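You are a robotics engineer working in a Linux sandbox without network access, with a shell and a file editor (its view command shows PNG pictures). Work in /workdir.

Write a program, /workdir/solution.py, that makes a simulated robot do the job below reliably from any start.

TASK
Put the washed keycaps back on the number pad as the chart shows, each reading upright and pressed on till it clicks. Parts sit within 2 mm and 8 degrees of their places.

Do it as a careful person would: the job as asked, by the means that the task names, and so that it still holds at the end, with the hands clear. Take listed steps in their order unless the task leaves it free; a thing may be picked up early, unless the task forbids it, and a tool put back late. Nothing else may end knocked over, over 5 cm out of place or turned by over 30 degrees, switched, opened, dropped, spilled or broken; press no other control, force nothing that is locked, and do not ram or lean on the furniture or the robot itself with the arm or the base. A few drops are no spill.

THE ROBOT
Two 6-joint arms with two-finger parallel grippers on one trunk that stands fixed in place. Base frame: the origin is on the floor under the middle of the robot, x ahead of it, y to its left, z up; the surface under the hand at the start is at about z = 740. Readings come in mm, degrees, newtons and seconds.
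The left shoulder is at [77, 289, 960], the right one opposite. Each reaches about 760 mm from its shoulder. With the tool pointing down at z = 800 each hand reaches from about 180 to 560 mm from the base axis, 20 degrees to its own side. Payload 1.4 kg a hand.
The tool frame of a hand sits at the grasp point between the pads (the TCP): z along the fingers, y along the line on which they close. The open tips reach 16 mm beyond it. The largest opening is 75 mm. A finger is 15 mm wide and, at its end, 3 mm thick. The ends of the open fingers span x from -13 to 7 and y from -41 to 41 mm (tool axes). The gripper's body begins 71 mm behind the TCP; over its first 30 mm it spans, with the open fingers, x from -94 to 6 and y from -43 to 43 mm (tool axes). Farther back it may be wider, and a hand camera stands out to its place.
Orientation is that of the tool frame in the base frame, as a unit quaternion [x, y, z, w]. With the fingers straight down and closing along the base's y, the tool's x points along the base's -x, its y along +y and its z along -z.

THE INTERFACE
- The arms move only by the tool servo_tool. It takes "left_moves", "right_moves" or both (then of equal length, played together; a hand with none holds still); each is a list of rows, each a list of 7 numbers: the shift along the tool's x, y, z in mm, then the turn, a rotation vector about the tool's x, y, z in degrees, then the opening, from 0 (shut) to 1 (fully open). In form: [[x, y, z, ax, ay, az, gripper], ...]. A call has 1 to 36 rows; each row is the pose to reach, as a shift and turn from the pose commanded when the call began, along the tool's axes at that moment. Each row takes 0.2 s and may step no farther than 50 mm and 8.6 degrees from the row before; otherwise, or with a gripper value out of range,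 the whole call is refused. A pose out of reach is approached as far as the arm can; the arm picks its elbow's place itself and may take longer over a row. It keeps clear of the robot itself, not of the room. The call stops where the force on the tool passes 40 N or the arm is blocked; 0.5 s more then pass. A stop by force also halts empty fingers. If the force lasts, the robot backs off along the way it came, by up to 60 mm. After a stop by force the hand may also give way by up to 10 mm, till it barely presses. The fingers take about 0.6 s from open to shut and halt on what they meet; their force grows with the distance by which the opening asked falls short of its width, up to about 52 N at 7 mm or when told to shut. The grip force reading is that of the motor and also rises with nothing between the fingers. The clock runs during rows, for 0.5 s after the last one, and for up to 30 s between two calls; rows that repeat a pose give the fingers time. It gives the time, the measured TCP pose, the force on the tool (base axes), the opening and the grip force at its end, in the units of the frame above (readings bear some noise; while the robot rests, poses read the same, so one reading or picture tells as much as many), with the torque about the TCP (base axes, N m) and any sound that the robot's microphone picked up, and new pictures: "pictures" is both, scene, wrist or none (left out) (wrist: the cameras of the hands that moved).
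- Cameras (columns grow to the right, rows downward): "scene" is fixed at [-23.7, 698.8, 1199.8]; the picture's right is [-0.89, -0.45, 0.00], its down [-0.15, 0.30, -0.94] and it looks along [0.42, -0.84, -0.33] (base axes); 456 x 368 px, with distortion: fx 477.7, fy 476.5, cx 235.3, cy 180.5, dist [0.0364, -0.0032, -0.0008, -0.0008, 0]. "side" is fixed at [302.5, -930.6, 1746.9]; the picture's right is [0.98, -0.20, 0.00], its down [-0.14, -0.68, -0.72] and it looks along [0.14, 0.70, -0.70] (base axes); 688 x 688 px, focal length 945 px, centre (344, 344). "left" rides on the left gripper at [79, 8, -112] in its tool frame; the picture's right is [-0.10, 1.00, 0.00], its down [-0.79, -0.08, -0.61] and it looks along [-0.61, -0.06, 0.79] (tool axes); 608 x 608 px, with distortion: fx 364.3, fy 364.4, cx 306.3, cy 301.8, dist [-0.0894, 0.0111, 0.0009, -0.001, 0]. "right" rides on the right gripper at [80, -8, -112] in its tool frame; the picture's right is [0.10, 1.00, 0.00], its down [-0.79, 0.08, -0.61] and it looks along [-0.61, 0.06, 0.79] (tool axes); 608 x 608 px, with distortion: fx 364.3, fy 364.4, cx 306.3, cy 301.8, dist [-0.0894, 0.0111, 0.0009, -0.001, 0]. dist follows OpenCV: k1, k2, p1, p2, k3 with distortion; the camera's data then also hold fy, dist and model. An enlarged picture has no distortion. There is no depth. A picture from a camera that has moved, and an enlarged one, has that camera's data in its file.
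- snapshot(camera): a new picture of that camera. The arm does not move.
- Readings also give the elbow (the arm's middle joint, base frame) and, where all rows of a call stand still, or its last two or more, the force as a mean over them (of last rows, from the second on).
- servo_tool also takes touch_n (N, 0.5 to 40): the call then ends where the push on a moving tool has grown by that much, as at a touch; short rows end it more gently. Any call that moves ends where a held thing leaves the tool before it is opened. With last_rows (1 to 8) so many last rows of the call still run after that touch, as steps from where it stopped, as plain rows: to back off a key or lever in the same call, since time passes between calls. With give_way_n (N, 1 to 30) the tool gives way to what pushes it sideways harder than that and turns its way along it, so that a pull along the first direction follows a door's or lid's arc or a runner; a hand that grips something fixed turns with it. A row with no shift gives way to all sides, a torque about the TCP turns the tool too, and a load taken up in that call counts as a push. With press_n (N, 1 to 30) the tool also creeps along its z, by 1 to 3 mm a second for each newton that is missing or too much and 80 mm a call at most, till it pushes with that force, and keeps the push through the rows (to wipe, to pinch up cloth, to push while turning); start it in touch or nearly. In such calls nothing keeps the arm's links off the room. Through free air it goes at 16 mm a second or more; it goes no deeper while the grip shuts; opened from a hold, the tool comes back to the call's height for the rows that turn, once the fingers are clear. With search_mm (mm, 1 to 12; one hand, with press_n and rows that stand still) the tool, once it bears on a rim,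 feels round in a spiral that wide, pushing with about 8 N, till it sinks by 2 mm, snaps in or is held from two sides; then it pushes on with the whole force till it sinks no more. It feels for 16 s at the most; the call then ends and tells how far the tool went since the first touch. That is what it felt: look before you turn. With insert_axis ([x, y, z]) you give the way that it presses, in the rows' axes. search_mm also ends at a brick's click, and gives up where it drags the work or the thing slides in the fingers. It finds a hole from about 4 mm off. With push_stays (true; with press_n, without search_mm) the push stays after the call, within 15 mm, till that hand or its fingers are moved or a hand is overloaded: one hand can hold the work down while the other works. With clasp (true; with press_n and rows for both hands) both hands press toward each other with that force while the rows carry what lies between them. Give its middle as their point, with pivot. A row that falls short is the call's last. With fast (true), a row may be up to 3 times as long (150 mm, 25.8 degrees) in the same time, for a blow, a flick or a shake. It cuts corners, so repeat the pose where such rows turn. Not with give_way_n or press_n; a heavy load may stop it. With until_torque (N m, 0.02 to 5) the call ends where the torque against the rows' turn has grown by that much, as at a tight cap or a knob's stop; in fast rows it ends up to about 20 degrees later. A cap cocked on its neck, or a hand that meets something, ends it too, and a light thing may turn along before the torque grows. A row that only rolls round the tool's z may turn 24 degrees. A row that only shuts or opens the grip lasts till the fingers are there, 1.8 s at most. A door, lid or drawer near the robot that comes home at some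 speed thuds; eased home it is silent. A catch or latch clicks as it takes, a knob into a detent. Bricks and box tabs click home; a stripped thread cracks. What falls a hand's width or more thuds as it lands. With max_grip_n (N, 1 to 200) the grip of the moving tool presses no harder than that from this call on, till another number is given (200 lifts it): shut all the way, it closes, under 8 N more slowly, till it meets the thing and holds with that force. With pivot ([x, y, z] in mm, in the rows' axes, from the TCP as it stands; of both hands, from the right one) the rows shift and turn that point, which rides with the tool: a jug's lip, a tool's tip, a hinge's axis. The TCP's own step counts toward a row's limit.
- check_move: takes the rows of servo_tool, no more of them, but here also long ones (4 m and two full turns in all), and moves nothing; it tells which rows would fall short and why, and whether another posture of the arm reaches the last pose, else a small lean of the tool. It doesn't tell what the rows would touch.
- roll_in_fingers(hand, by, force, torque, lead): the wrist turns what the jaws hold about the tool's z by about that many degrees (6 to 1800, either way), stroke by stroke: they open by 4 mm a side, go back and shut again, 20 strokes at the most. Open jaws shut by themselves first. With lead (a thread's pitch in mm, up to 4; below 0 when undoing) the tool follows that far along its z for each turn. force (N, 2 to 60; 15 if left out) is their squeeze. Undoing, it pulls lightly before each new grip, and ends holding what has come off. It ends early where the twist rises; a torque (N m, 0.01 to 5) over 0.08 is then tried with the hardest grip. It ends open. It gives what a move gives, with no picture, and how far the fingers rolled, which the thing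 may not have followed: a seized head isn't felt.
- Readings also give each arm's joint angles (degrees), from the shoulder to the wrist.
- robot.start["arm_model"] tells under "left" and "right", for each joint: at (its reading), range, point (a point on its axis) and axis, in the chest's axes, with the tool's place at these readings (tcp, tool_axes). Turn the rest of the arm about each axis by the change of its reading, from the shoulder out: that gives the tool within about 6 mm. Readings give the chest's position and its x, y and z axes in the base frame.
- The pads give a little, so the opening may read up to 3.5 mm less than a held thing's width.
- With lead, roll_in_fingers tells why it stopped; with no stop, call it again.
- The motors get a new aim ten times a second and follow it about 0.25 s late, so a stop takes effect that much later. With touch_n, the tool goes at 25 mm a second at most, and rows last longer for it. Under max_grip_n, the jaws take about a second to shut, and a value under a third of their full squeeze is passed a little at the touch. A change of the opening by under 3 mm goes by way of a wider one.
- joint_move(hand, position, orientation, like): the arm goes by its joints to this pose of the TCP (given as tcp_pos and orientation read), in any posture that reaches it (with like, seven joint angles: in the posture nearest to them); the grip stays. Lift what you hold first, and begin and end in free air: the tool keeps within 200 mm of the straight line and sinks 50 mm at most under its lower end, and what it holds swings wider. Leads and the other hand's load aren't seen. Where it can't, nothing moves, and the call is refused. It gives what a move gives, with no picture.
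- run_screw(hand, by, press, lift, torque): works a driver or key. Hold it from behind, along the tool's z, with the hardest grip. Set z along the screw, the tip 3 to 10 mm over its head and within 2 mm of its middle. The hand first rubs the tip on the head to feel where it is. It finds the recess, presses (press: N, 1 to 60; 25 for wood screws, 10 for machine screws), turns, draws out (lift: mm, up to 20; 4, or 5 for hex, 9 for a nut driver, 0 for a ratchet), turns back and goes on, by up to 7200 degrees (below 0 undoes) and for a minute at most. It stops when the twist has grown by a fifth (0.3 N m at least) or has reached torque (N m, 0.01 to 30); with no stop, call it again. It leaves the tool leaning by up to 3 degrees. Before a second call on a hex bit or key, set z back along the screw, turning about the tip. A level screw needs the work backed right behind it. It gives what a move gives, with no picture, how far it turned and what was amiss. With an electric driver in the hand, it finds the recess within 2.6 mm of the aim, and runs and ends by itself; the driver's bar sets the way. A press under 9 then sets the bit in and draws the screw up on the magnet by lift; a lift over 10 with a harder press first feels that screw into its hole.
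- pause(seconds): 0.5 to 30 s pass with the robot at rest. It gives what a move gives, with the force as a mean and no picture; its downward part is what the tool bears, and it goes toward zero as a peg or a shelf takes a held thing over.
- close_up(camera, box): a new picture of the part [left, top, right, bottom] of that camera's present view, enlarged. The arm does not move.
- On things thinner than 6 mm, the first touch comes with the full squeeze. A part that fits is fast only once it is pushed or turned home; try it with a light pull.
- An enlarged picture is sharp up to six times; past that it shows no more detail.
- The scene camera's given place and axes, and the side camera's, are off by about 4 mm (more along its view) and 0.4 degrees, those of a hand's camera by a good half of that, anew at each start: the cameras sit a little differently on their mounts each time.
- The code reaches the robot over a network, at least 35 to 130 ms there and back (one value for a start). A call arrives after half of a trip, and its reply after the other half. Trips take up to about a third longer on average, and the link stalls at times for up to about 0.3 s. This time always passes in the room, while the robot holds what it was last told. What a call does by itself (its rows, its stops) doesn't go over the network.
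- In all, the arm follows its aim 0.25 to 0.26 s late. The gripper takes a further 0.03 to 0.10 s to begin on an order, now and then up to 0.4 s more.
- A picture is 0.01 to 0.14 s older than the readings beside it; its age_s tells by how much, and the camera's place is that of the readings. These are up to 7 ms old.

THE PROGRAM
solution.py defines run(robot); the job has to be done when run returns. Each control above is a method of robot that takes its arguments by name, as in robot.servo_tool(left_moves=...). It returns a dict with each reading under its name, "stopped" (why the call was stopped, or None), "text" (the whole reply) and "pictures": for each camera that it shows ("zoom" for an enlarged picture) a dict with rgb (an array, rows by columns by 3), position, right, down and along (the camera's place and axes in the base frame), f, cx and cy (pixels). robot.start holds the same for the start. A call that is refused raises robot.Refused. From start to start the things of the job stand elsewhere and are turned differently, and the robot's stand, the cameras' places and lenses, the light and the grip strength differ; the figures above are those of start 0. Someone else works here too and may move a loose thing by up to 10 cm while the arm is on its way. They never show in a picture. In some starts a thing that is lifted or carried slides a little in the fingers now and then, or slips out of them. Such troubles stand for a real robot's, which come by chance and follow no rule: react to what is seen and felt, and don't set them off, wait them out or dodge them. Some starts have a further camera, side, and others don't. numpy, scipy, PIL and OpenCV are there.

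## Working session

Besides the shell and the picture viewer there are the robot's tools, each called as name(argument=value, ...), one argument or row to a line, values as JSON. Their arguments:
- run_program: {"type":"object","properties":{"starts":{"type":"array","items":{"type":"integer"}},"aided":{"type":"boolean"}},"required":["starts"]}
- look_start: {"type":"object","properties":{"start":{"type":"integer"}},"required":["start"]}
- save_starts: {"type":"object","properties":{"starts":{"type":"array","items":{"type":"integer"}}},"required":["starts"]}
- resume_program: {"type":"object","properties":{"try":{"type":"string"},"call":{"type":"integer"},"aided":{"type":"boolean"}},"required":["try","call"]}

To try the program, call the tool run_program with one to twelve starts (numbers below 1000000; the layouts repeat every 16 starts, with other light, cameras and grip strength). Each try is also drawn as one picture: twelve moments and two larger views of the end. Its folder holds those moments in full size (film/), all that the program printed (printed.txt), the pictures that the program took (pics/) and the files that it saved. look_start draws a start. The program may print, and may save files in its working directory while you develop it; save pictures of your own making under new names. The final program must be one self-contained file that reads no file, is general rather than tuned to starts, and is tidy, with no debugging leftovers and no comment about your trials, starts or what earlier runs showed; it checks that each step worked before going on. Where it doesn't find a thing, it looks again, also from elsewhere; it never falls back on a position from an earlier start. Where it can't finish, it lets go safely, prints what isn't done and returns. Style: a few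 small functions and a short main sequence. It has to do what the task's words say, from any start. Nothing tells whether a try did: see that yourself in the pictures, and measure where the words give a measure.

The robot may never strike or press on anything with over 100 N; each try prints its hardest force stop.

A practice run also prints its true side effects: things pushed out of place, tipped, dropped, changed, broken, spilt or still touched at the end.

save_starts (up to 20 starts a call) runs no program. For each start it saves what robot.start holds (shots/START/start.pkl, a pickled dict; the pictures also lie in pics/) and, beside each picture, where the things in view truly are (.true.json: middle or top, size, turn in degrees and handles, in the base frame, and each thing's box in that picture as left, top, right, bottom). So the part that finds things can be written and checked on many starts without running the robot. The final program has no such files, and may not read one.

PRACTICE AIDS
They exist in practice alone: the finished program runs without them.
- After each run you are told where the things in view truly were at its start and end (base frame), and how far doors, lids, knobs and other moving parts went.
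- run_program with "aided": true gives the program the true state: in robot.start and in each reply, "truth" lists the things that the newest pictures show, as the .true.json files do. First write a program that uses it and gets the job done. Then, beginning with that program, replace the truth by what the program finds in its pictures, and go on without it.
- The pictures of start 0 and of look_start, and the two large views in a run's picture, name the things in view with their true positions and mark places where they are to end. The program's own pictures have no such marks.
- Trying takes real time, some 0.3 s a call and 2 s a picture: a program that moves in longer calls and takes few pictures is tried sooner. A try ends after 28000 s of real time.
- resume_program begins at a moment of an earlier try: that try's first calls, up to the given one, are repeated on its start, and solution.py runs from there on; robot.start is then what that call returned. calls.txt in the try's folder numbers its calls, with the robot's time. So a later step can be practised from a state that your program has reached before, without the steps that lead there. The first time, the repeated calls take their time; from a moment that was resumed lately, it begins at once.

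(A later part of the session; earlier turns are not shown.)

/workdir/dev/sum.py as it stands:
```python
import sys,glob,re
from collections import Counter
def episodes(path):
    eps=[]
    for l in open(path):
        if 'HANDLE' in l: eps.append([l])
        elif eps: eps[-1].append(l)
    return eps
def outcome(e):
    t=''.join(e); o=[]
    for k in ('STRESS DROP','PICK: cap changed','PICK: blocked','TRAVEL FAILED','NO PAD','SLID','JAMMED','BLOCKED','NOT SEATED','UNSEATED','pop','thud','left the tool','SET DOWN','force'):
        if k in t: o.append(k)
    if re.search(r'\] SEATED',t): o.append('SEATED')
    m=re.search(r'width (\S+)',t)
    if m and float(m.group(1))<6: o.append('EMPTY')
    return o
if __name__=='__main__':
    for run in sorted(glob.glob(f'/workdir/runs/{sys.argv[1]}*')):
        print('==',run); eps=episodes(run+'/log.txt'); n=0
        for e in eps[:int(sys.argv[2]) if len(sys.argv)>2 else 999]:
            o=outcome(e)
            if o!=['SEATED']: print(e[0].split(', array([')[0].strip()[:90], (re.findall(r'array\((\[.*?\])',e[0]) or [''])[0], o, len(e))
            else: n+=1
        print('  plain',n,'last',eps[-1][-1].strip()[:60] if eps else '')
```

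```bash
cd /workdir && ls && python dev/sum.py 021 2>&1 | tail -80
```

```text
build.sh
dev
pics
runs
shots
solution.py
solution_019.py
src
src_011
src_012
src_013
src_014
src_015
src_016
src_017
src_019
src_020
src_021
start0
v
[148/357] HANDLE 1 [580.5  153.57 752.55] 0 shift ('left' [28., 25.,  0.] ['SET DOWN'] 17
[168/408] HANDLE 2 [605.92  89.9  753.3 ] 0 shift ('left' [28., 40.,  0.] ['SET DOWN'] 17
[195/483] HANDLE 0 [ 524.35 -122.17  754.14] 1 shift ('right' [28., 15.,  0.] ['SET DOWN'] 19
  plain 15 last [247/622] SEATED =
== /workdir/runs/021_start320004
[35/61] HANDLE 7 [597.87 -15.85 753.57] 0 shift ('right' [28., 40.,  1.] ['SET DOWN'] 13
[68/148] HANDLE 9 [342.4  -68.68 752.9 ] 0 direct ('right' [28., 15.,  0.] ['SLID', 'SET DOWN'] 17
[85/194] HANDLE - [585.1  145.68 753.8 ] 0 shift ('left' [28., 35.,  0.] ['SET DOWN'] 15
[104/245] HANDLE 4 [ 336.74 -240.16  752.91] 0 direct ('right' [28., 15.,  0.] ['PICK: cap changed'] 6
[108/251] HANDLE 4 [ 310.23 -150.59  751.47] 0 direct ('right' [28., 10.,  0.] ['TRAVEL FAILED', 'left the tool'] 20
[119/275] HANDLE None [479.68 -55.57 772.09] 140 shift ('right' [28., 45., 35.] ['SET DOWN'] 16
[127/295] HANDLE None [315.71 -67.8  752.63] 101 shift ('right' [ 30., -25.,  12.] ['SET DOWN'] 14
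[193/467] HANDLE 2 [342.21 138.06 753.46] 0 shift ('left' [28., 15.,  0.] ['SET DOWN'] 13
[222/545] HANDLE 0 [394.36  50.8  753.44] 0 direct ('right' [28., 10.,  0.] ['SLID', 'SET DOWN'] 16
[267/664] HANDLE = [663.42  58.12 745.86] 0 shift ('left' [47., 50.,  0.] ['EMPTY'] 12
[273/678] HANDLE = [663.31  63.36 744.05] 0 shift ('left' [47., 45.,  0.] ['SET DOWN'] 15
  plain 15 last [292/728] SEATED =
== /workdir/runs/021_start320007
[43/82] HANDLE None [ 641.84 -135.65  751.85] 44 shift ('right' [28., 35.,  0.] ['SET DOWN'] 17
[51/102] HANDLE None [ 663.13 -184.57  746.69] 180 shift ('right' [28., 50.,  0.] ['SET DOWN'] 16
[59/123] HANDLE None [331.73  17.45 755.04] 99 shift ('right' [ 28., -30.,   0.] ['SET DOWN'] 15
  plain 15 last [234/586] SEATED =
== /workdir/runs/021_start320008
[36/65] HANDLE None [ 603.06 -179.82  751.06] 45 shift ('right' [28., 25.,  0.] ['SET DOWN'] 17
[44/85] HANDLE . [ 503.98 -264.28  753.44] 39 shift ('right' [28., 30.,  0.] ['SET DOWN'] 15
[51/103] HANDLE 7 [607.73 107.81 754.  ] 0 shift ('left' [29., 35.,  2.] ['SET DOWN'] 15
[70/155] HANDLE 8 [582.71 190.21 751.84] 0 shift ('left' [28., 25.,  0.] ['SET DOWN'] 13
[95/225] HANDLE - [558.72  33.72 752.94] 0 shift ('left' [28., 30.,  1.] ['SET DOWN'] 15
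[121/297] HANDLE 5 [534.35 112.2  754.19] 0 shift ('left' [28., 20.,  0.] ['SET DOWN'] 13
[141/351] HANDLE 6 [461.48 176.72 753.95] 0 shift ('left' [28., 10.,  1.] ['SET DOWN'] 15
[163/408] HANDLE + [438.75 108.8  753.82] 0 shift ('left' [28., 10.,  0.] ['SET DOWN'] 17
[181/458] HANDLE 1 [396.53   0.27 754.07] 0 shift ('right' [28., 10.,  0.] ['SET DOWN'] 15
[222/565] HANDLE 0 [417.64 -63.69 753.4 ] 0 shift ('right' [28., 10.,  0.] ['SET DOWN'] 17
  plain 15 last [274/704] SEATED =
== /workdir/runs/021_start320009
[42/80] HANDLE 7 [ 275.55 -165.78  754.18] 0 direct ('right' [28., 20.,  0.] ['PICK: cap changed'] 5
[77/172] HANDLE - [595.72 169.73 753.8 ] 1 direct ('left' [28., 30.,  0.] ['SLID', 'SET DOWN'] 28
[100/231] HANDLE 4 [ 586.97 -106.73  753.49] 0 shift ('right' [28., 30.,  0.] ['SET DOWN'] 15
[228/562] HANDLE = [607.24  96.63 754.35] 0 shift ('left' [28., 35.,  0.] ['SET DOWN'] 13
  plain 15 last [244/606] SEATED =
== /workdir/runs/021_start320011
[39/72] HANDLE . [540.39  83.24 751.21] 33 shift ('left' [28., 25.,  0.] ['SET DOWN'] 17
[47/93] HANDLE 7 [ 555.39 -117.55  745.4 ] 0 shift ('right' [28., 20.,  0.] ['PICK: cap changed'] 5
[50/99] HANDLE 7 [ 577.48 -164.48  745.44] 0 shift ('right' [28., 35.,  0.] ['SET DOWN'] 17
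[223/554] HANDLE = [ 250.02 -142.64  753.33] 0 direct ('right' [28., 10.,  0.] ['PICK: cap changed'] 5
  plain 15 last [237/588] SEATED =
== /workdir/runs/021_start320012
[37/66] HANDLE + [632.39 132.87 751.39] 32 shift ('left' [28., 40.,  0.] ['SET DOWN'] 15
[56/115] HANDLE 8 [616.69 -33.97 753.8 ] 0 shift ('left' [28., 45.,  0.] ['SET DOWN'] 17
[93/208] HANDLE - [639.79  82.48 744.36] 0 shift ('left' [31., 35., 10.] ['SET DOWN'] 15
[115/263] HANDLE 4 [307.87 150.92 752.47] 1 direct ('left' [28., 15.,  0.] ['TRAVEL FAILED', 'left the tool'] 14
[142/334] HANDLE 6 [563.02 -24.46 753.76] 0 shift ('right' [28., 30.,  0.] ['SET DOWN'] 17
[181/433] HANDLE 1 [ 399.85 -152.05  754.16] 0 direct ('left' [28., 25.,  0.] ['SLID', 'SET DOWN'] 19
[214/518] HANDLE 3 [335.21 -57.72 753.9 ] 0 shift ('right' [28., 10.,  0.] ['SET DOWN'] 15
[275/676] HANDLE = [584.31  42.99 753.2 ] 0 shift ('left' [47., 35.,  0.] ['PICK: cap changed'] 5
[278/681] HANDLE = [591.8  125.86 753.5 ] 0 shift ('left' [47., 25.,  0.] ['SET DOWN'] 17
  plain 15 last [299/735] SEATED =
== /workdir/runs/021_start320013
[38/70] HANDLE 7 [620.99  80.67 753.65] 0 shift ('left' [28., 40.,  0.] ['SET DOWN'] 17
[58/123] HANDLE 8 [270.12  65.43 754.27] 0 direct ('right' [28., 30.,  0.] ['SLID', 'SET DOWN'] 17
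[89/205] HANDLE - [353.89 270.03 752.54] 0 direct ('left' [28., 15.,  0.] ['SLID', 'SET DOWN'] 17
[109/257] HANDLE 4 [ 294.79 -169.13  752.33] 1 direct ('right' [28., 30.,  0.] ['SLID', 'SET DOWN'] 20
[142/342] HANDLE 6 [ 326.27 -207.    752.94] 0 shift ('right' [28., 10.,  0.] ['SET DOWN'] 16
[150/362] HANDLE 6 [ 392.89 -188.62  750.71] 1 direct ('right' [28., 20.,  0.] ['SLID', 'SET DOWN'] 18
[204/511] HANDLE 3 [613.71  19.78 754.95] 0 shift ('left' [28., 40.,  0.] ['SET DOWN'] 15
[232/585] HANDLE % [476.06 240.05 753.08] 0 direct ('left' [28., 10.,  0.] ['SLID', 'SET DOWN'] 19
[251/633] HANDLE . [633.59 170.15 746.35] 0 shift ('left' [28., 35.,  0.] ['SET DOWN'] 17
  plain 15 last [280/710] SEATED =
== /workdir/runs/021_start320014
[37/66] HANDLE - [586.88  61.7  750.43] 31 shift ('left' [28., 30.,  0.] ['SET DOWN'] 18
[46/88] HANDLE None [589.54 -11.12 749.07] 99 shift ('right' [28., 30.,  0.] ['SET DOWN'] 19
[56/114] HANDLE = [576.6  156.59 750.8 ] 23 shift ('left' [28., 35.,  0.] ['SET DOWN'] 17
[64/135] HANDLE None [300.94 -67.7  756.01] 99 shift ('left' [28., 50.,  0.] ['SET DOWN'] 16
  plain 15 last [255/632] SEATED =
== /workdir/runs/021_start320015
[36/64] HANDLE None [635.27 -14.94 752.88] 42 shift ('left' [28., 45.,  0.] ['SET DOWN'] 13
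[42/81] HANDLE 7 [612.   120.65 753.44] 0 shift ('left' [29., 35.,  2.] ['SET DOWN'] 15
[160/396] HANDLE 3 [ 375.81 -232.94  753.47] 0 direct ('right' [28., 10.,  0.] ['SLID', 'SET DOWN'] 25
[198/491] HANDLE % [344.51 126.92 753.92] 0 shift ('left' [28., 15.,  0.] ['SET DOWN'] 17
  plain 15 last [240/603] SEATED =
```

```bash
cd /workdir && cat build.sh && ./build.sh final && wc solution.py && awk 'length>110' solution.py | head && python -c "import solution; print('ok')"
```

```text
#!/bin/bash
cd /workdir
if [ "$1" = final ]; then cat src/[a-g]_*.py | grep -v '^ *log(' > solution.py; else cat src/[a-g]_*.py dev/dbg.py $1 > solution.py; fi
python -c "import solution" && wc -l solution.py
1164 solution.py
 1164  7176 55997 solution.py
ok
```

```bash
cd /workdir && sed -n 1,420p solution.py
```

```text
"""Put the keycaps back on the number pad, steering by the wrist cameras.

Poses are 4x4 matrices in mm and degrees. A cap's frame lies in the middle of its underside and
the pad's amid the tops of its stems, both with x to the reader's right and z up. A hand's frame
is the tool frame moved out to the fingertips.
"""
import re
from collections import Counter, namedtuple
from functools import cache
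from itertools import product

import cv2
import numpy as np
from numpy.lib.stride_tricks import sliding_window_view
from numpy.linalg import inv, norm
from scipy.optimize import least_squares
from scipy.spatial.transform import Rotation

CHART = ["789-", "456+", "123=", "0%.="]  # from the back row to the front; = is Enter
# The ink on each cap's top as a 9 x 9 thumbnail, from 0 (bare) to 9 (covered).
LEGENDS = {
    "7": "056650000 011450000 001710000 005400000 008200000 006000000 111000000 335444451 212321230",
    "8": "026620000 063370000 036630000 064460000 073370000 025520000 212100000 325300000 022100000",
    "9": "026610000 073460000 073370000 026570000 043550000 015510000 232122210 334444430 102311300",
    "-": "000000000 000000000 166652000 144331000 000000000 000000000 242012000 243344400 233434200",
    "4": "001630000 005740000 025540000 072650000 055761000 000320000 210022100 313544200 232322200",
    "5": "046640000 053000000 067730000 021280000 053470000 025510000 224103000 346445000 233334000",
    "6": "015620000 054330000 075620000 073370000 054460000 015510000 232122200 343354400 111321100",
    "+": "002200000 004300000 278771000 015410000 004300000 000000000 040030300 163545400 323434400",
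    "1": "015500000 045600000 003600000 003600000 014610000 046660000 231000300 342544400 232234300",
    "2": "026620000 053460000 000650000 006500000 056210000 056650000 231000000 315444541 231322221",
    "3": "026620000 042460000 003630000 002550000 064470000 025520000 231132210 333343330 102311110",
    "0": "016610000 054450000 072270000 072270000 054450000 015510000 211010000 344461000 232332000",
    "%": "000000000 253320000 335540000 035523000 022351000 000000000 242102000 344425000 210424000",
    ".": "000000000 000000000 001100000 019910000 018800000 000000000 232002000 314543000 232322000",
    "=": "133331000 133331000 000000000 000000000 000000000 000000000 000000000 000000000 232233320",
}
# A cap's cross sections as (half width, corner radius, height); the Enter cap is longer.
CAP_RINGS = [(9.0, 0.45, 0.0), (7.63, 1.54, 10.58), (7.22, 1.2, 11.0), (8.6, 0.75, 4.0)]
CAP_HEIGHT = 11.0
KEY_PITCH = 19.0
BENCH_Z, BOARD_Z, STEM_Z = 740.0, 748.0, 771.0
RESTING_Z, SEATED_Z = -2.65, -3.85  # a cap on its stem, before and after the click
CARRY_Z = 800.0
BASE_X, BASE_Z = 165.0, 862.0  # the front and the top of the robot's base plate
# A finger's cross sections as (way back from the tip, least x, greatest x, thickness).
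FINGER = np.array([(0, -5, 5, 3), (22, -16, 8, 7), (50, -40, 10, 18), (80, -90, 10, 30), (120, -94, 10, 30)])
FULL_OPENING = 75.0
GRIP_N, MOST_PRESS_N = 15.0, 28.0
MOST_TRIES, MOST_TRIES_IN_ALL = 16, 80
SIDES = {"left": 1, "right": -1}


# ---------------------------------------------------------------- geometry

def frame(position=(0, 0, 0), rotation=(0, 0, 0)):
    pose = np.eye(4)
    pose[:3, :3], pose[:3, 3] = cv2.Rodrigues(np.radians(rotation))[0], position
    return pose


def shift(x=0, y=0, z=0):
    return frame((x, y, z))


def turn(x=0, y=0, z=0):
    return frame(rotation=(x, y, z))


def vector(pose):
    return np.r_[pose[:3, 3], Rotation.from_matrix(pose[:3, :3]).as_rotvec(degrees=True)]


def apply(pose, points):
    return np.asarray(points) @ pose[:3, :3].T + pose[:3, 3]


def tilt(pose):
    return np.degrees(np.arccos(np.clip(pose[2, 2], -1, 1)))


def yaw(pose):
    return np.degrees(np.arctan2(pose[1, 0], pose[0, 0]))


def angle(pose):
    return norm(vector(pose)[3:])


def between(start, goal, share):
    way = vector(inv(start) @ goal) * share
    return start @ frame(way[:3], way[3:])


def strides(start, goal, mm, degrees):
    """How many steps of this size lie between two poses."""
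    return max(norm((goal - start)[:3, 3]) / mm, angle(inv(start) @ goal) / degrees)


def pointing(heading, pitch):
    """Fingers down, then pitched forward along a heading."""
    return turn(z=heading) @ turn(y=180 - pitch)


def forward(side, q):
    """The hand's pose for six joint angles."""
    return (frame((60, 300 * side, 960), (0, 0, q[0])) @ frame((20, 0, 0), (0, q[1], 0))
            @ frame((0, 0, 264), (0, q[2], 0)) @ frame((0, 0, 252.2), (0, q[3], 0))
            @ frame((0, 0, 74), (-q[4], 0, 0)) @ turn(z=q[5]) @ shift(44, 0, 182.4))


def joints(side, pose):
    """The six joint angles for a pose of the hand; beyond reach, the elbow's is 0."""
    wrist = apply(pose, (-44, 0, -182.4)) - (60, 300 * side, 960)
    azimuth = np.arctan2(wrist[1], wrist[0])
    wrist, x, z = np.array([wrist, pose[:3, 0], pose[:3, 2]]) @ turn(z=np.degrees(azimuth))[:3, :3]
    lean = np.arctan2(z[0], -z[2])
    out, up = wrist[0] - 20 - 74 * np.sin(lean), wrist[2] + 74 * np.cos(lean)
    elbow = np.arccos(np.clip((out ** 2 + up ** 2 - 264 ** 2 - 252.2 ** 2) / (528 * 252.2), -1, 1))
    shoulder = np.arctan2(out, up) - np.arctan2(252.2 * np.sin(elbow), 264 + 252.2 * np.cos(elbow))
    roll = np.arctan2(x[1] / np.hypot(z[0], z[2]), -x[0] * np.cos(lean) - x[2] * np.sin(lean))
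    return np.degrees([azimuth, shoulder, elbow, np.pi - lean - shoulder - elbow, np.arcsin(z[1]), roll])


# ---------------------------------------------------------------- shapes

def ring(half_x, half_y, radius, z):
    """Sixteen points round a rectangle with rounded corners, anticlockwise."""
    signs = np.repeat([(1, 1), (-1, 1), (-1, -1), (1, -1)], 4, axis=0)
    angles = np.radians(np.arange(4)[:, None] * 90 + [0, 30, 60, 90]).ravel()
    centres = signs * (half_x - radius, half_y - radius)
    return np.c_[centres + radius * np.c_[np.cos(angles), np.sin(angles)], np.full(16, z)]


def loop(points):
    return np.stack([points, np.roll(points, -1, axis=0)], axis=1)


def pieces(edges, length):
    """Cut edges into short pieces and leave out the tiny ones."""
    spans = edges[:, 1] - edges[:, 0]
    counts = np.round(norm(spans, axis=1) / length).astype(int)
    edge = np.repeat(np.arange(len(edges)), counts)
    share = ((np.arange(len(edge)) - (counts.cumsum() - counts)[edge])[:, None] + [0, 1]) / counts[edge, None]
    return edges[edge, :1] + share[..., None] * spans[edge, None]


CAP_POINTS = {long: np.vstack([ring(half, half + long * KEY_PITCH / 2, radius, z)
                               for half, radius, z in CAP_RINGS]) for long in (False, True)}
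MIDDLE = (0, 0, CAP_HEIGHT / 2)
STEMS = {key: np.mean([((c - 1.5) * KEY_PITCH, (1.5 - r) * KEY_PITCH, 0)
                       for r, c in product(range(4), repeat=2) if CHART[r][c] == key], axis=0)
         for key in LEGENDS}
# The tops of the board, and of the nest, the case, the switches and the stems, in the pad's frame.
BOARD = ring(420, 178, 0, -23) - (0, 21, 0)
PAD_PARTS = [ring(53, 56, 0, -18) + (0, 2, 0), ring(46, 50, 0, -10) + (0, 4, 0), ring(37, 37, 0, -4),
             *(ring(4, 4, 0, 0) + stem for stem in STEMS.values())]


class Cap(namedtuple("Cap", "pose long key")):
    """A keycap; its key is None as long as its legend hasn't been read."""

    @property
    def middle(self):
        return apply(self.pose, MIDDLE)

    @property
    def points(self):
        return apply(self.pose, CAP_POINTS[self.long])

    def moved(self, motion):
        return self._replace(pose=motion @ self.pose)

    def scaled(self, factor):
        return self.middle + factor * (self.points - self.middle)

    def matches(self, other, mm, degrees):
        """Whether two caps lie alike; one whose legend hasn't been read may read any way round."""
        unread = None in (self.key, other.key)
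        twists = [angle(inv(self.pose @ turn(z=90 * k)) @ other.pose) for k in range(4 if unread else 1)]
        close = norm(self.middle - other.middle) < mm and min(twists) < degrees
        return close and (unread or self.key == other.key)


def cap_on(pad, key, z=SEATED_Z):
    """A cap upright on its own stem, or above it."""
    return Cap(pad @ frame(STEMS[key] + (0, 0, z)), key == "=", key)


def cap_edges(view, pose, long):
    """The edges of a cap that show in a view: its outline and the creases between its faces."""
    points, eye = CAP_POINTS[long], apply(inv(pose), view.pose[:3, 3])
    base, top, waist = points[:16], points[16:32], points[48:]
    hull = cv2.convexHull(view.project(apply(pose, points)), returnPoints=False).ravel()
    normals = np.cross(np.roll(top, -1, axis=0) - top, top - base)
    facing = (normals * (eye - base)).sum(1) > 0.12 * norm(eye) * norm(normals, axis=1)
    edges = [loop(points[hull])]
    if eye[2] - CAP_HEIGHT > 0.12 * norm(eye):
        edges.append(loop(top)[facing])
    if eye[2] < -0.12 * norm(eye):
        edges += [loop(base)[facing], loop(ring(4.2, 4.2, 0, 0))]
    return pieces(np.vstack(edges), 1.0)


# ---------------------------------------------------------------- seeing

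class View:
    """An undistorted picture and the pose of the camera that took it."""

    def __init__(self, picture, pose):
        self.rgb = cv2.GaussianBlur(picture["rgb"].astype(np.float32), (0, 0), 1)
        self.f, self.centre, self.pose = picture["f"], np.array([picture["cx"], picture["cy"]]), pose

    def project(self, points):
        seen = apply(inv(self.pose), points)
        return (seen[..., :2] / np.maximum(seen[..., 2:], 1) * self.f + self.centre).astype(np.float32)

    def ray(self, pixel):
        ray = self.pose[:3, :3] @ np.r_[(pixel - self.centre) / self.f, 1]
        return ray / norm(ray)

    def locate(self, pixel, z):
        ray = self.ray(pixel)
        return self.pose[:3, 3] + ray * (z - self.pose[2, 3]) / min(ray[2], -0.01)

    def scale(self, point):
        """Pixels per mm at a point."""
        return self.f / max(apply(inv(self.pose), point)[2], 1)

    def scales(self, z):
        """Pixels per mm on a level plane, for each pixel."""
        rows, columns = np.indices(self.rgb.shape[:2])
        rays = np.dstack([columns - self.centre[0], rows - self.centre[1], np.full(rows.shape, self.f)])
        return np.maximum(rays @ self.pose[2, :3] / (z - self.pose[2, 3]), 0.1)

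    def sample(self, pixels):
        return cv2.remap(self.rgb, pixels.astype(np.float32), None, cv2.INTER_LINEAR,
                         borderMode=cv2.BORDER_REPLICATE)


def silhouette(view, solids):
    mask = np.zeros(view.rgb.shape[:2], np.uint8)
    for solid in solids:
        cv2.fillConvexPoly(mask, np.int32(cv2.convexHull(view.project(solid))), 1)
    return mask


def stem_red(view):
    red, green, blue = cv2.split(view.rgb)
    return np.uint8((red > 1.35 * green + 8) & (green - blue < 0.25 * (red - blue)))


def hidden(view, points, solids):
    """Which points fall outside the picture or within the outline of one of the solids."""
    mask = np.pad(silhouette(view, solids)[4:-4, 4:-4], 4, constant_values=1)
    column, row = np.clip(np.int32(view.project(points)), 0, len(mask) - 1).T
    return cv2.dilate(mask, np.ones((7, 7)))[row, column] > 0


def uncovered(view, pose, edges, solids):
    return edges[~hidden(view, apply(pose, edges.mean(1)), solids)]


def project_edges(view, edges):
    """The middles of edges in the picture, and the directions across them."""
    ends = view.project(edges)
    across = (ends[:, 1] - ends[:, 0]) @ [[0, -1], [1, 0]]
    return ends.mean(1), across / (norm(across, axis=1, keepdims=True) + 1e-9)


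def slide(view, pose, edges, leeway):
    """Shift a pose across the line of sight to where its edges meet the most contrast."""
    if len(edges) < 20:
        return pose
    middles, across = project_edges(view, apply(pose, edges))
    scale = view.scale(pose[:3, 3])
    slides = np.array(list(product(np.arange(-leeway, leeway, 0.3) * scale, repeat=2)))
    spots, step = slides[:, None] + middles, 0.25 * scale * across
    differences = norm(view.sample(spots + step) - view.sample(spots - step), axis=2)
    contrast = np.sqrt(np.minimum(differences, 60)).sum(1)
    ray = view.ray(view.project(pose[:3, 3]) + slides[contrast.argmax()])
    sight = pose[:3, 3] - view.pose[:3, 3]
    return frame(ray * norm(sight) - sight) @ pose


def seek_edges(view, edges, reach):
    """Across each edge: the way to the colour step nearby, its direction, and if there is one."""
    middles, across = project_edges(view, edges)
    steps = np.arange(-reach - 2, reach + 3)
    colours = view.sample(middles[:, None] + steps[:, None] * across[:, None])
    slope = norm(colours[:, 2:] - colours[:, :-2], axis=2)
    before, at, after = slope[:, :-2], slope[:, 1:-1], slope[:, 2:]
    merit = at * (at >= before) * (at > after) * np.exp(-(steps[2:-2] / reach) ** 2)
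    fine = steps[2:-2] + np.clip((after - before) / np.maximum(4 * at - 2 * before - 2 * after, 1e-3), -1, 1)
    return fine[np.arange(len(edges)), merit.argmax(1)], across, merit.max(1) > 4


def fit_edges(view, pose, model, reaches):
    """Pull a pose on to the picture. Gives the pose and the share of the edges that agree."""
    for reach in reaches:
        edges = model(pose)
        if len(edges) < 20:
            return pose, 0.0
        way, across, found = seek_edges(view, apply(pose, edges), reach)
        points, relative = edges.mean(1), inv(view.pose) @ pose
        seen = apply(relative, points)
        pull = np.c_[across, -(across * seen[:, :2]).sum(1) / seen[:, 2]] @ relative[:3, :3]
        pull *= view.f / seen[:, 2:]
        slopes, step = np.c_[pull, np.radians(np.cross(points, pull))], np.zeros(6)
        for width in reach * np.array([1, 0.7, 0.5, 0.4, 0.3]):
            weighted = slopes.T * found / (1 + ((way - slopes @ step) / width) ** 2) ** 2
            step = np.linalg.solve(weighted @ slopes + 0.02 * np.eye(6), weighted @ way)
        pose = pose @ frame(step[:3], step[3:])
    return pose, np.mean(found * np.exp(-((way - slopes @ step) / 0.8) ** 2))


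def cap_spots(view, known):
    """Where cap-sized patches lie, apart from known solids; the board and the bench both lack red."""
    red, green, blue = cv2.split(view.rgb + 4)
    redness = cv2.GaussianBlur(np.log(red / green), (0, 0), 1) - 0.06 * (blue > 1.17 * green)
    ground = redness < min(-0.17, np.percentile(redness, 5) + 0.12)
    if not ground.any():
        return []
    mask = np.uint8(redness > np.median(redness[ground]) + 0.14) & ~silhouette(view, known)
    scales = view.scales(BOARD_Z)
    depths = cv2.distanceTransform(mask, cv2.DIST_L2, 5) / scales
    large = cv2.distanceTransform(np.uint8(depths < 15), cv2.DIST_L2, 5) / scales < 18
    cores, spots = np.uint8((depths > 3.5) & ~large), []
    for outline in cv2.findContours(cores, cv2.RETR_EXTERNAL, cv2.CHAIN_APPROX_NONE)[0]:
        spot = view.locate(outline.mean((0, 1)), BOARD_Z + 5)
        whole = 1 < outline.min() and outline.max() < len(mask) - 2
        if whole and 4 < cv2.contourArea(outline) / view.scale(spot) ** 2 < 900:
            spots.append(spot)
    return spots


@cache
def sketches(long):
    """A cap drawn from all sides: its attitude, and the direction, row and column of each edge."""
    view, drawn = View(dict(rgb=np.zeros((1, 1, 3)), f=200, cx=25.5, cy=25.5), np.eye(4)), []
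    for elevation, spin in product(range(6, 180, 12), range(0, 360, 10)):
        count = int(np.ceil(7 * (1 + long) * np.sin(np.radians(elevation))))
        for azimuth in np.arange(count) * 90 * (1 + long) / count:
            attitude = turn(z=spin) @ turn(x=elevation) @ turn(z=azimuth) @ inv(frame(MIDDLE))
            pose = shift(z=200) @ attitude
            middles, across = project_edges(view, apply(pose, cap_edges(view, pose, long)[::2]))
            directions = np.round(np.arctan2(across[:, 1], across[:, 0]) * 18 / np.pi) % 18
            drawn.append((attitude, tuple(np.int32([directions, middles[:, 1], middles[:, 0]]))))
    return drawn


def edge_maps(patch):
    """For 18 directions and each mm of a patch with 4 pixels a mm, how clear an edge lies near."""
    inkless = cv2.morphologyEx(patch, cv2.MORPH_CLOSE, np.ones((7, 7)))
    down, right = np.gradient(cv2.GaussianBlur(np.log(inkless + 40), (0, 0), 1), axis=(0, 1))
    steepness, maps = norm(np.dstack([down, right]), axis=2) + 1e-6, []
    for direction in np.radians(np.arange(0, 180, 10)):
        agreement = norm(right * np.cos(direction) + down * np.sin(direction), axis=2) / steepness
        clarity = cv2.GaussianBlur(agreement ** 16 * np.tanh(steepness / 0.04), (0, 0), 1)
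        maps.append(cv2.GaussianBlur(cv2.dilate(clarity, np.ones((5, 5))), (0, 0), 1.5)[::4, ::4])
    return np.float32(maps)


def likely_caps(view, near, known):
    """The caps within 15 mm of a point whose edges would best match those in the picture."""
    ray = view.ray(view.project(near))
    azimuth, slope = np.degrees([np.arctan2(ray[1], ray[0]), np.arccos(ray[2])])
    facing = frame(near) @ turn(z=azimuth) @ turn(y=slope)
    x, y = np.meshgrid(*[np.arange(-40, 40.25, 0.25)] * 2)
    pixels = view.project(apply(facing, np.dstack([x, y, 0 * x])))
    middles, free = pixels[100:221:4, 100:221:4], np.ones((31, 31))
    for cap in known:
        free *= norm(middles - view.project(cap.middle), axis=2) > 7 * view.scale(near)
    windows = sliding_window_view(edge_maps(view.sample(pixels)), free.shape, axis=(1, 2))
    red, green, blue = cv2.split(view.sample(middles))
    orange = (red > 2 * blue + 10) & (green - blue > 0.25 * (red - blue))
    for long in {False, bool(orange.sum() > 30) and not any(cap.long for cap in known)}:
        found = [(cv2.minMaxLoc(windows[edges].sum(0) * free / (len(edges[0]) + 10)), attitude)
                 for attitude, edges in sketches(long)]
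        for (*_, (column, row)), attitude in sorted(found, key=lambda item: -item[0][1])[:80]:
            yield Cap(facing @ shift(column - 15, row - 15) @ attitude, long, None)


def ink_on(view, pose, long):
    """How much darker than its surroundings each spot of a cap's top is."""
    x, y = np.meshgrid(np.linspace(-6.43, 6.43, 90), np.linspace(1, -1, 90) * (6.43 + 9.4 * long))
    top = view.sample(view.project(apply(pose, np.dstack([x, y, np.full_like(x, CAP_HEIGHT)]))))[..., 0] + 1
    return 1 - top / cv2.morphologyEx(top, cv2.MORPH_CLOSE, np.ones((29, 29)))


def read_legend(view, pose, long):
    """Name the cap and turn its frame to read upright; the key is None if it can't be read."""
    eye = apply(inv(pose), view.pose[:3, 3])
    ink = cv2.resize(ink_on(view, pose, long), (9, 9), interpolation=cv2.INTER_AREA)
    if eye[2] - CAP_HEIGHT < 0.2 * norm(eye) or ink.std() < 0.008:
        return Cap(pose, long, None)
    scores = sorted((np.corrcoef(np.rot90(ink, -k).ravel(), [int(c) for c in text if c != " "])[0, 1], key, k)
                    for key, text in LEGENDS.items() if long == (key == "=") for k in range(0, 4, 1 + long))
    score, key, k = scores[-1]
    if score < 0.85 or score < scores[-2][0] + 0.05:
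        return Cap(pose, long, None)
    return Cap(pose @ turn(z=90 * k), long, key)


def fit_cap(view, guess, long, covers=(), slack=1.3):
    """The cap within slack mm of a guessed pose, and how well it agrees with the picture."""
    reach = int(np.clip(slack * view.scale(guess[:3, 3]), 4, 16))
    pose, score = fit_edges(view, guess, lambda p: uncovered(view, p, cap_edges(view, p, long), covers),
                            (reach, reach, reach // 2, 3, 2, 2))
    cap = read_legend(view, pose, long)
    return cap, score + 0.3 * (cap.key is not None)


def track_cap(view, cap, covers, leeway):
    """The cap when it lies within leeway mm of where it is expected, or None."""
    edges = uncovered(view, cap.pose, cap_edges(view, cap.pose, cap.long), covers)
    guess = slide(view, cap.pose, edges, leeway)
    found, score = max((fit_cap(view, guess, cap.long, covers, slack) for slack in (0.3, 0.7, 1.3)),
                       key=lambda fit: fit[1])
    partly_behind_board = cap.points[:, 2].min() < BOARD_Z - 4 and found.matches(cap, 4, 8)
```

```bash
cd /workdir && sed -n 420,800p solution.py
```

```text
    partly_behind_board = cap.points[:, 2].min() < BOARD_Z - 4 and found.matches(cap, 4, 8)
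    return found._replace(key=found.key or cap.key) if score > 0.53 - 0.1 * partly_behind_board else None


def has_slid(ink, view, cap):
    """Whether a cap's legend has left the place where it showed before."""
    match = cv2.matchTemplate(np.pad(ink_on(view, cap.pose, cap.long), 12, "mean"), ink, cv2.TM_CCOEFF_NORMED)
    _, likeness, _, place = cv2.minMaxLoc(match)
    return likeness < 0.5 or norm(np.subtract(place, 12)) > 2.5


def pad_edges(view, pose, seated, covers):
    """The pad's edges that show: its rim, the crosses on bare stems and the tops of seated caps."""
    arm = np.array([(1.9, -0.55, 0), (1.9, 0.55, 0), (0.55, 0.55, 0)])
    cross = np.vstack([apply(turn(z=90 * k), arm) for k in range(4)])
    rim = pieces(np.vstack([loop(ring(39, 39, 0, -10)), loop(ring(45.6, 49.6, 5, -10.4) + (0, 4, 0))]), 2.5)
    low = np.vstack([rim] + [loop(cross + stem) for key, stem in STEMS.items() if key not in seated])
    eye = apply(inv(pose), view.pose[:3, 3])
    tops = [top_edges(eye - STEMS[key], key == "=") + STEMS[key] + (0, 0, SEATED_Z) for key in seated]
    low = uncovered(view, pose, low, [cap_on(pose, key).points for key in seated])
    return uncovered(view, pose, np.vstack([low] + tops), covers)


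def top_edges(eye, long):
    """The border of a cap's top: below the bevel, or above it where the bevel faces away."""
    below, above = loop(CAP_POINTS[long][16:32]), loop(CAP_POINTS[long][32:48])
    outward = np.cross(below[:, 1] - below[:, 0], (0, 0, 1))
    away = outward @ eye < -eye[2] * norm(outward, axis=1)
    return pieces(np.where(away[:, None, None], above, below), 2.5)


def track_pad(view, guess, seated, covers, leeway):
    """The pad's pose when it lies within leeway mm of a guess, or None."""
    def fit(pose, slack):
        pose = slide(view, pose, pad_edges(view, pose, seated, covers), slack)
        edges = pad_edges(view, pose, seated, covers)
        return fit_edges(view, pose, lambda _: edges, (6, 6, 4, 3, 2, 2))

    pad, score = fit(guess, leeway)
    if score < 0.7:  # the fit may have caught on edges next to the right ones
        fits = [fit(guess @ turn(z=z), leeway) for z in (3, -3)]
        fits += [fit(pad @ shift(x, y), 1) for x, y in product((-3.5, 0, 3.5), repeat=2)]
        pad, score = max([(pad, score)] + fits, key=lambda found: found[1])
    return pad if score > 0.5 else None


def find_pad(view):
    """The pose of the bare pad, roughly, from the pattern of its red stems, or None."""
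    mask = cv2.morphologyEx(stem_red(view), cv2.MORPH_CLOSE, np.ones((3, 3)))
    _, _, stats, centres = cv2.connectedComponentsWithStats(mask)
    spots = np.array([view.locate(centre, STEM_Z - 2) for centre in centres])
    sized = [12 < area / view.scale(spot) ** 2 < 110 for area, spot in zip(stats[:, 4], spots)]
    centres, spots, stems = centres[sized], spots[sized], np.array(list(STEMS.values())) - (0, 0, 2.5)
    if len(spots) < 14:
        return None
    anchor = spots[norm(spots - np.median(spots, axis=0), axis=1).argmin()]
    tries = [norm(apply(frame(anchor, (0, 0, heading)) @ frame(-stem), stems)[:, None] - spots, axis=2)
             for heading, stem in product(range(0, 360, 4), stems)]
    gaps = min(tries, key=lambda g: np.minimum(g.min(1), 9).sum())
    matched = gaps.min(1) < 7
    if matched.sum() < 14:
        return None
    rays = (centres[gaps.argmin(1)[matched]] - view.centre) / view.f
    _, rotation, position = cv2.solvePnP(stems[matched], rays, np.eye(3), None, flags=cv2.SOLVEPNP_SQPNP)
    return view.pose @ frame(position.ravel(), np.degrees(rotation.ravel()))


def find_tips(view, opening):
    """Where the black fingertips show against the board, in a view that is given in the hand's frame."""
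    tips = []
    for side in (-1, 1):
        y, z = np.meshgrid(side * opening / 2 + np.arange(-12, 12, 0.1), np.arange(22, -20, -0.1))
        red, green, _ = cv2.split(view.sample(view.project(np.dstack([np.full_like(y, 5), y, z]))))
        greenness = np.uint8(np.maximum(100 * (2 * green - red) / (green + 50), 0))
        mask = cv2.threshold(greenness, 0, 1, cv2.THRESH_OTSU + cv2.THRESH_BINARY_INV)[1]
        labels = cv2.connectedComponents(cv2.morphologyEx(mask, cv2.MORPH_OPEN, np.ones((7, 7))))[1]
        finger = labels == np.bincount(labels[-1], mask[-1]).argmax()
        end = finger & (z > z[finger].max() - 1.5)
        tips.append((5, y[end].mean(), z[end].mean()))
    return np.array(tips)


# ---------------------------------------------------------------- the hands

TIPS = shift(z=16)  # the fingertips in the tool frame


class Hand:
    """One arm and its camera, in true poses: the readings are corrected by joint offsets."""

    def __init__(self, robot, name, sounds):
        self.robot, self.name, self.side, self.reply = robot, name, SIDES[name], robot.start
        self.offsets, self.opening, self.sounds = np.zeros(6), FULL_OPENING, sounds
        self.lens = robot.start["pictures"][name]
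        axes = Rotation.from_matrix(np.c_[self.lens["right"], self.lens["down"], self.lens["along"]])
        self.eye = inv(self.reading) @ frame(self.lens["position"], axes.as_rotvec(degrees=True))

    @property
    def reading(self):
        rotation = Rotation.from_quat(self.reply[self.name + "_orientation"]).as_rotvec(degrees=True)
        return frame(self.reply[self.name + "_tcp_pos"], rotation) @ TIPS

    @property
    def pose(self):
        return self.offset(self.reading, self.offsets)

    @property
    def width(self):
        return self.reply[self.name + "_width"]

    @property
    def holds(self):
        return self.opening == 0 and self.width > 6

    @property
    def push(self):
        return self.reply[self.name + "_contact_force"][2]

    def offset(self, pose, offsets):
        q = joints(self.side, pose)
        return forward(self.side, q + offsets) @ inv(forward(self.side, q)) @ pose

    def fingers(self):
        """Convex pieces that enclose the fingers as they stand."""
        rings = [[[(x, side * (self.width / 2 + y), 0.5 - back)
                   for x in (least - 1, most + 1) for y in (-0.8, thick + 1)]
                  for back, least, most, thick in FINGER] for side in (-1, 1)]
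        return [apply(self.pose, finger[k] + finger[k + 1]) for finger in rings for k in range(3)]

    def outline(self, opening):
        """Points round the camera, its line of sight and the gripper, with a margin away from the tips."""
        points = [apply(self.eye, list(product((-17, 0, 17), (-17, 0, 17), (-29, -12, 5))))]
        points += [np.linspace(self.eye[:3, 3] + (8, y, 5), (10, y, 0), 12)[:8] for y in (-12, 12)]
        for back in np.linspace(0, 11, 18) ** 2:
            least, most, thick = (np.interp(back, FINGER[:, 0], column) for column in FINGER.T[1:])
            across = opening / 2 + np.array([0, 0.5, 1]) * (thick + back / 20)
            along = np.linspace(least - back / 20, most + back / 20, 5)
            points.append(list(product(along, [*across, *-across], [-back])))
        return np.vstack(points)

    def reaches(self, pose, spare=5.0):
        """Whether a pose leaves every joint so many degrees from its end."""
        _, _, elbow, pitch, lean, roll = joints(self.side, pose) - self.offsets
        return min(elbow - 21, 155 - elbow, 87 - abs(pitch - 13.75), 80 - abs(lean), 117 - abs(roll)) > spare

    def above_base(self, pose, outline):
        """By how much the hand clears the robot's base plate."""
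        points = apply(self.offset(pose, -self.offsets), outline)
        return points[points[:, 0] < BASE_X, 2].min(initial=np.inf) - BASE_Z

    def servo(self, poses, **options):
        """One call that takes the hand through these poses; empty fingers close at full speed."""
        if self.opening:
            options.setdefault("max_grip_n", 200)
        moves = [TIPS @ inv(self.reading) @ self.offset(pose, -self.offsets) @ inv(TIPS) for pose in poses]
        rows = [[*vector(move).tolist(), float(self.opening) / FULL_OPENING] for move in moves]
        self.reply = self.robot.servo_tool(**{self.name + "_moves": rows}, **options)
        self.sounds.update(re.findall("snap|pop", str(self.reply.get("heard"))))

    def glide(self, goal, step=4.0):
        """Go to a nearby pose in a straight line and settle there."""
        count = min(33, int(strides(self.pose, goal, step, 4)) + 1)
        self.servo([between(self.pose, goal, k / count) for k in range(1, count)] + [goal] * 3)

    def grip(self, opening):
        self.opening = min(opening, FULL_OPENING)
        self.servo([self.pose] * 2, max_grip_n=GRIP_N)

    def route(self, goal):
        """Poses that lead straight up, across by the joints and straight down to a goal."""
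        start, outline = self.pose, self.outline(max(self.width, self.opening))
        ends = joints(self.side, start), joints(self.side, goal)
        crossing = [forward(self.side, q) for q in np.linspace(*ends, 120)]
        height = max(CARRY_Z, *(pose[2, 3] - self.above_base(pose, outline) + 5 for pose in crossing))
        fine = ([shift(z=z) @ start for z in np.arange(0, height - start[2, 3], 4)]
                + [shift(z=max(0, height - pose[2, 3])) @ pose for pose in crossing]
                + [shift(z=z) @ goal for z in np.arange(0, height - goal[2, 3], 4)[::-1]])
        poses = [start]
        for pose in fine + [goal]:
            count = strides(poses[-1], pose, 28 if pose[2, 3] > height - 1 else 12, 6)
            poses += [between(poses[-1], pose, k / count) for k in range(1, int(count) + 1)]
        return poses[1:] + [goal] * 3

    def travel(self, goal):
        """Go to a pose, crossing over at a safe height. Tells if the hand got there."""
        for _ in range(5):
            if norm(vector(inv(self.pose) @ goal)) < 8:
                return True
            self.servo(self.route(goal)[:36])
            if self.reply["stopped"]:
                break
        return False

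    def park(self):
        return self.travel(shift(270, 430 * self.side, 930) @ pointing(0, 0))

    def look(self, point, span):
        """A picture that shows about span mm round a point."""
        camera = self.pose @ self.eye
        x, y, depth = apply(inv(camera), point)
        bend = 1 + self.lens["dist"][0] * min((x * x + y * y) / depth ** 2, 1)
        half = np.clip(self.lens["f"] * span / 2 / depth, 51, 303)
        middle = np.array([x, y]) / depth * bend * self.lens["f"] + (self.lens["cx"], self.lens["cy"])
        left, top = np.clip(middle - half, 0, len(self.lens["rgb"]) - 2 * half).astype(int).tolist()
        box = [left, top, left + int(2 * half), top + int(2 * half)]
        return View(self.robot.close_up(camera=self.name, box=box)["pictures"]["zoom"], camera)

    def measure_eye(self):
        """The camera's place on the hand, from where the open fingertips show."""
        view = self.look(self.pose[:3, 3], 105)
        view.pose = self.eye
        first, second = find_tips(view, self.width) - self.eye[:3, 3]
        return (5, 0, -0.7) - (first + second) / 2 * (self.width + 3.25) / norm(second - first)


# ---------------------------------------------------------------- the bench

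class Bench:
    """The hands and what is known of the pad and the caps."""

    def __init__(self, robot):
        self.handled, self.sounds, self.chance = Counter(), Counter(), np.random.default_rng(0)
        self.hands = [Hand(robot, name, self.sounds) for name in SIDES]
        self.pad, self.seated, self.loose = None, set(), []
        self.heights = np.full((800, 1400), BENCH_Z, np.float32)
        self.stand_y = 205.0  # the chart's stand is taken to rise behind the board and behind every cap

    @property
    def missing(self):
        return len(STEMS) - len(self.seated) - len(self.loose)

    @property
    def caps(self):
        return [cap_on(self.pad, key) for key in self.seated] + self.loose

    def whim(self, cap):
        """A random cost that grows with the tries on a cap, so that a failed plan isn't just repeated."""
        return self.chance.normal(0, 2 * min(self.handled[cap.key], 4))

    def cells(self, points):
        """Where points lie on the height map, which has a cell for each mm round the pad."""
        return np.int32(np.clip(apply(inv(self.pad), points)[:, :2] + (700.5, 400.5), 0, (1399, 799)))

    def map_heights(self):
        """Draw the board, the nest, the pad and the caps on the height map."""
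        self.heights[:] = BENCH_Z
        fixed = [apply(self.pad, part) for part in (BOARD, *PAD_PARTS)]
        for solid in fixed + [cap.points for cap in self.caps]:
            cv2.fillConvexPoly(self.heights, cv2.convexHull(self.cells(solid)), solid[:, 2].max())

    def altitude(self, points):
        """How high each point lies above the height map."""
        column, row = self.cells(points).T
        return points[:, 2] - self.heights[row, column]

    def clearance(self, points):
        """By how much all these points clear the things on the bench and the chart's stand."""
        stand = BENCH_Z + 2.5 * (apply(inv(self.pad), points)[:, 1] - self.stand_y)
        return np.minimum(self.altitude(points), points[:, 2] - stand).min()

    def admits(self, hand, pose, outline):
        """Whether a hand can take a pose without touching anything."""
        return (hand.reaches(pose) and (self.pad is None or self.clearance(apply(pose, outline)) > 0.5)
                and hand.above_base(pose, outline) > 0)

    def bring(self, hand, pose):
        """Take a hand to a pose, with the other one out of its way."""
        return all(other.park() for other in self.hands if other is not hand) and hand.travel(pose)

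    def aim_at(self, point, distance, swing=0, pitch=0, hands=None):
        """Point an open hand at a point from a distance. Gives that hand, or None."""
        for hand in hands or sorted(self.hands, key=lambda h: -h.side * point[1]):
            heading = np.degrees(np.arctan2(point[1] - 300 * hand.side, point[0] - 60)) + swing
            for lean in sorted(range(-25, 55, 5), key=lambda p: abs(p - pitch - (point[0] - 330) / 12)):
                pose = frame(point) @ pointing(heading, lean) @ shift(z=-distance)
                if self.admits(hand, pose, hand.outline(FULL_OPENING)):
                    hand.opening = FULL_OPENING
                    return hand if self.bring(hand, pose) else None
        return None

    def forget(self, cap):
        self.loose = [other for other in self.loose
                      if norm(other.middle - cap.middle) > 12 and not (cap.key and other.key == cap.key)]
        self.map_heights()

    def note(self, cap):
        if cap:
            self.forget(cap)
            self.seated.discard(cap.key)
            self.loose.append(cap)
            self.stand_y = max(self.stand_y, apply(inv(self.pad), cap.points)[:, 1].max() + 6)
            self.map_heights()


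def locate_pad(bench):
    """Look over the bench till the pad shows. Tells if it did."""
    for swing, x, y in product((0, 40), (430, 330, 530), (0, 140, -140, 280, -280)):
        hand = bench.aim_at((x, y, STEM_Z), 140, swing)
        bench.pad = find_pad(hand.look((x, y, STEM_Z), 330)) if hand else None
        if bench.pad is not None:
            bench.pad = frame((*bench.pad[:2, 3], STEM_Z), (0, 0, yaw(bench.pad)))
            bench.map_heights()
            return True
    return False


def set_eye(bench, hand):
    """Measure a camera's place over several parts of the board. Tells if three results came to agree."""
    places = []
    for swing, (x, y) in product((0, 40, -40, 20), ((170, -70), (210, -110), (250, -70))):
        if bench.aim_at(apply(bench.pad, (-x * hand.side, y, -23)), 80, swing, hands=[hand]):
            places.append(hand.measure_eye())
            alike = [place for place in places if norm(place - places[-1]) < 0.6]
            if len(alike) > 2 and norm(places[-1] - hand.eye[:3, 3]) < 16:
                hand.eye[:3, 3] = np.median(alike, axis=0)
                return True
    return False


def sight_pad(bench, hand):
    """Gather a hand's readings and the pad's pose before it, from several sides."""
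    sightings = []
    for distance, swing, pitch in ((130, 0, 0), (95, -55, 5), (95, 0, 25), (95, 55, 5), (95, 20, -10)):
        if bench.aim_at(bench.pad[:3, 3], distance, swing, pitch, [hand]):
            view = hand.look(bench.pad[:3, 3], 160)
            pad = find_pad(view)
            pad = None if pad is None else track_pad(view, pad, (), hand.fingers(), 3)
            sightings += [] if pad is None else [(hand, hand.reading, inv(hand.pose) @ pad)]
    return sightings


def calibrate(bench):
    """Fit the pad's place and the arms' joint offsets to what the cameras see. Tells if that worked."""
    sightings = [each for hand in bench.hands if set_eye(bench, hand) for each in sight_pad(bench, hand)]

    def unpack(x):
        return frame((x[0], x[1], STEM_Z), (0, 0, x[2])), dict(zip(bench.hands, x[3:].reshape(2, 6)))

    def misfits(x):
        pad, offsets = unpack(x)
        return np.concatenate([x[3:] / 2] + [vector(inv(pad) @ hand.offset(reading, offsets[hand]) @ seen)
                                             * (1, 1, 1, 4, 4, 4) for hand, reading, seen in sightings])

    if any(sum(sighting[0] is hand for sighting in sightings) < 2 for hand in bench.hands):
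        return False
    fit = least_squares(misfits, [*bench.pad[:2, 3], yaw(bench.pad)] + [0] * 12, loss="soft_l1", f_scale=2)
    bench.pad, offsets = unpack(fit.x)
    for hand in bench.hands:
        hand.offsets = offsets[hand]
    return True


def find_cap(bench, view, near):
    """A cap near a point, in whatever attitude, that isn't known yet, or None."""
    def refit(guess):
        cap, score = fit_cap(view, guess.pose, guess.long)
        shown = len(uncovered(view, cap.pose, cap_edges(view, cap.pose, cap.long), ()))
        afloat = max(0, abs(bench.altitude(cap.middle[None])[0] - 7) - 5)
        new = norm(cap.middle - near) < 35 and all(norm(cap.middle - other.middle) > 9 for other in known)
        stems_within = 0 if cap.long else cv2.mean(stems, silhouette(view, [cap.scaled(0.85)]))[0]
        return cap, new * score * (shown / 85) ** 0.4 - 0.03 * afloat - stems_within

    known, stems = bench.caps, stem_red(view)
    caps = likely_caps(view, near, known)
    for count in (12, 4, 1):
        caps, merits = zip(*sorted(map(refit, caps), key=lambda fit: -fit[1])[:count])
    return caps[0] if merits[0] > 0.68 else None


def examine(bench, hand, point):
    """The cap at a point, once its legend has been read or it looks alike from two sides; or None."""
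    seen = [find_cap(bench, hand.look(point, 70), point)]
    if seen[0] is None or seen[0].key and abs(bench.altitude(seen[0].points).min()) < 2.5:
        return seen[0]
    for swing, pitch in ((0, 0), (50, 0), (-50, 0), (0, 25)):
        hand = bench.aim_at(point, 70, swing, pitch)
        if cap := hand and find_cap(bench, hand.look(point, 70), point):
            if cap.key or any(cap.matches(other, 7, 12) for other in seen):
                return cap
            seen.append(cap)
    return None
```

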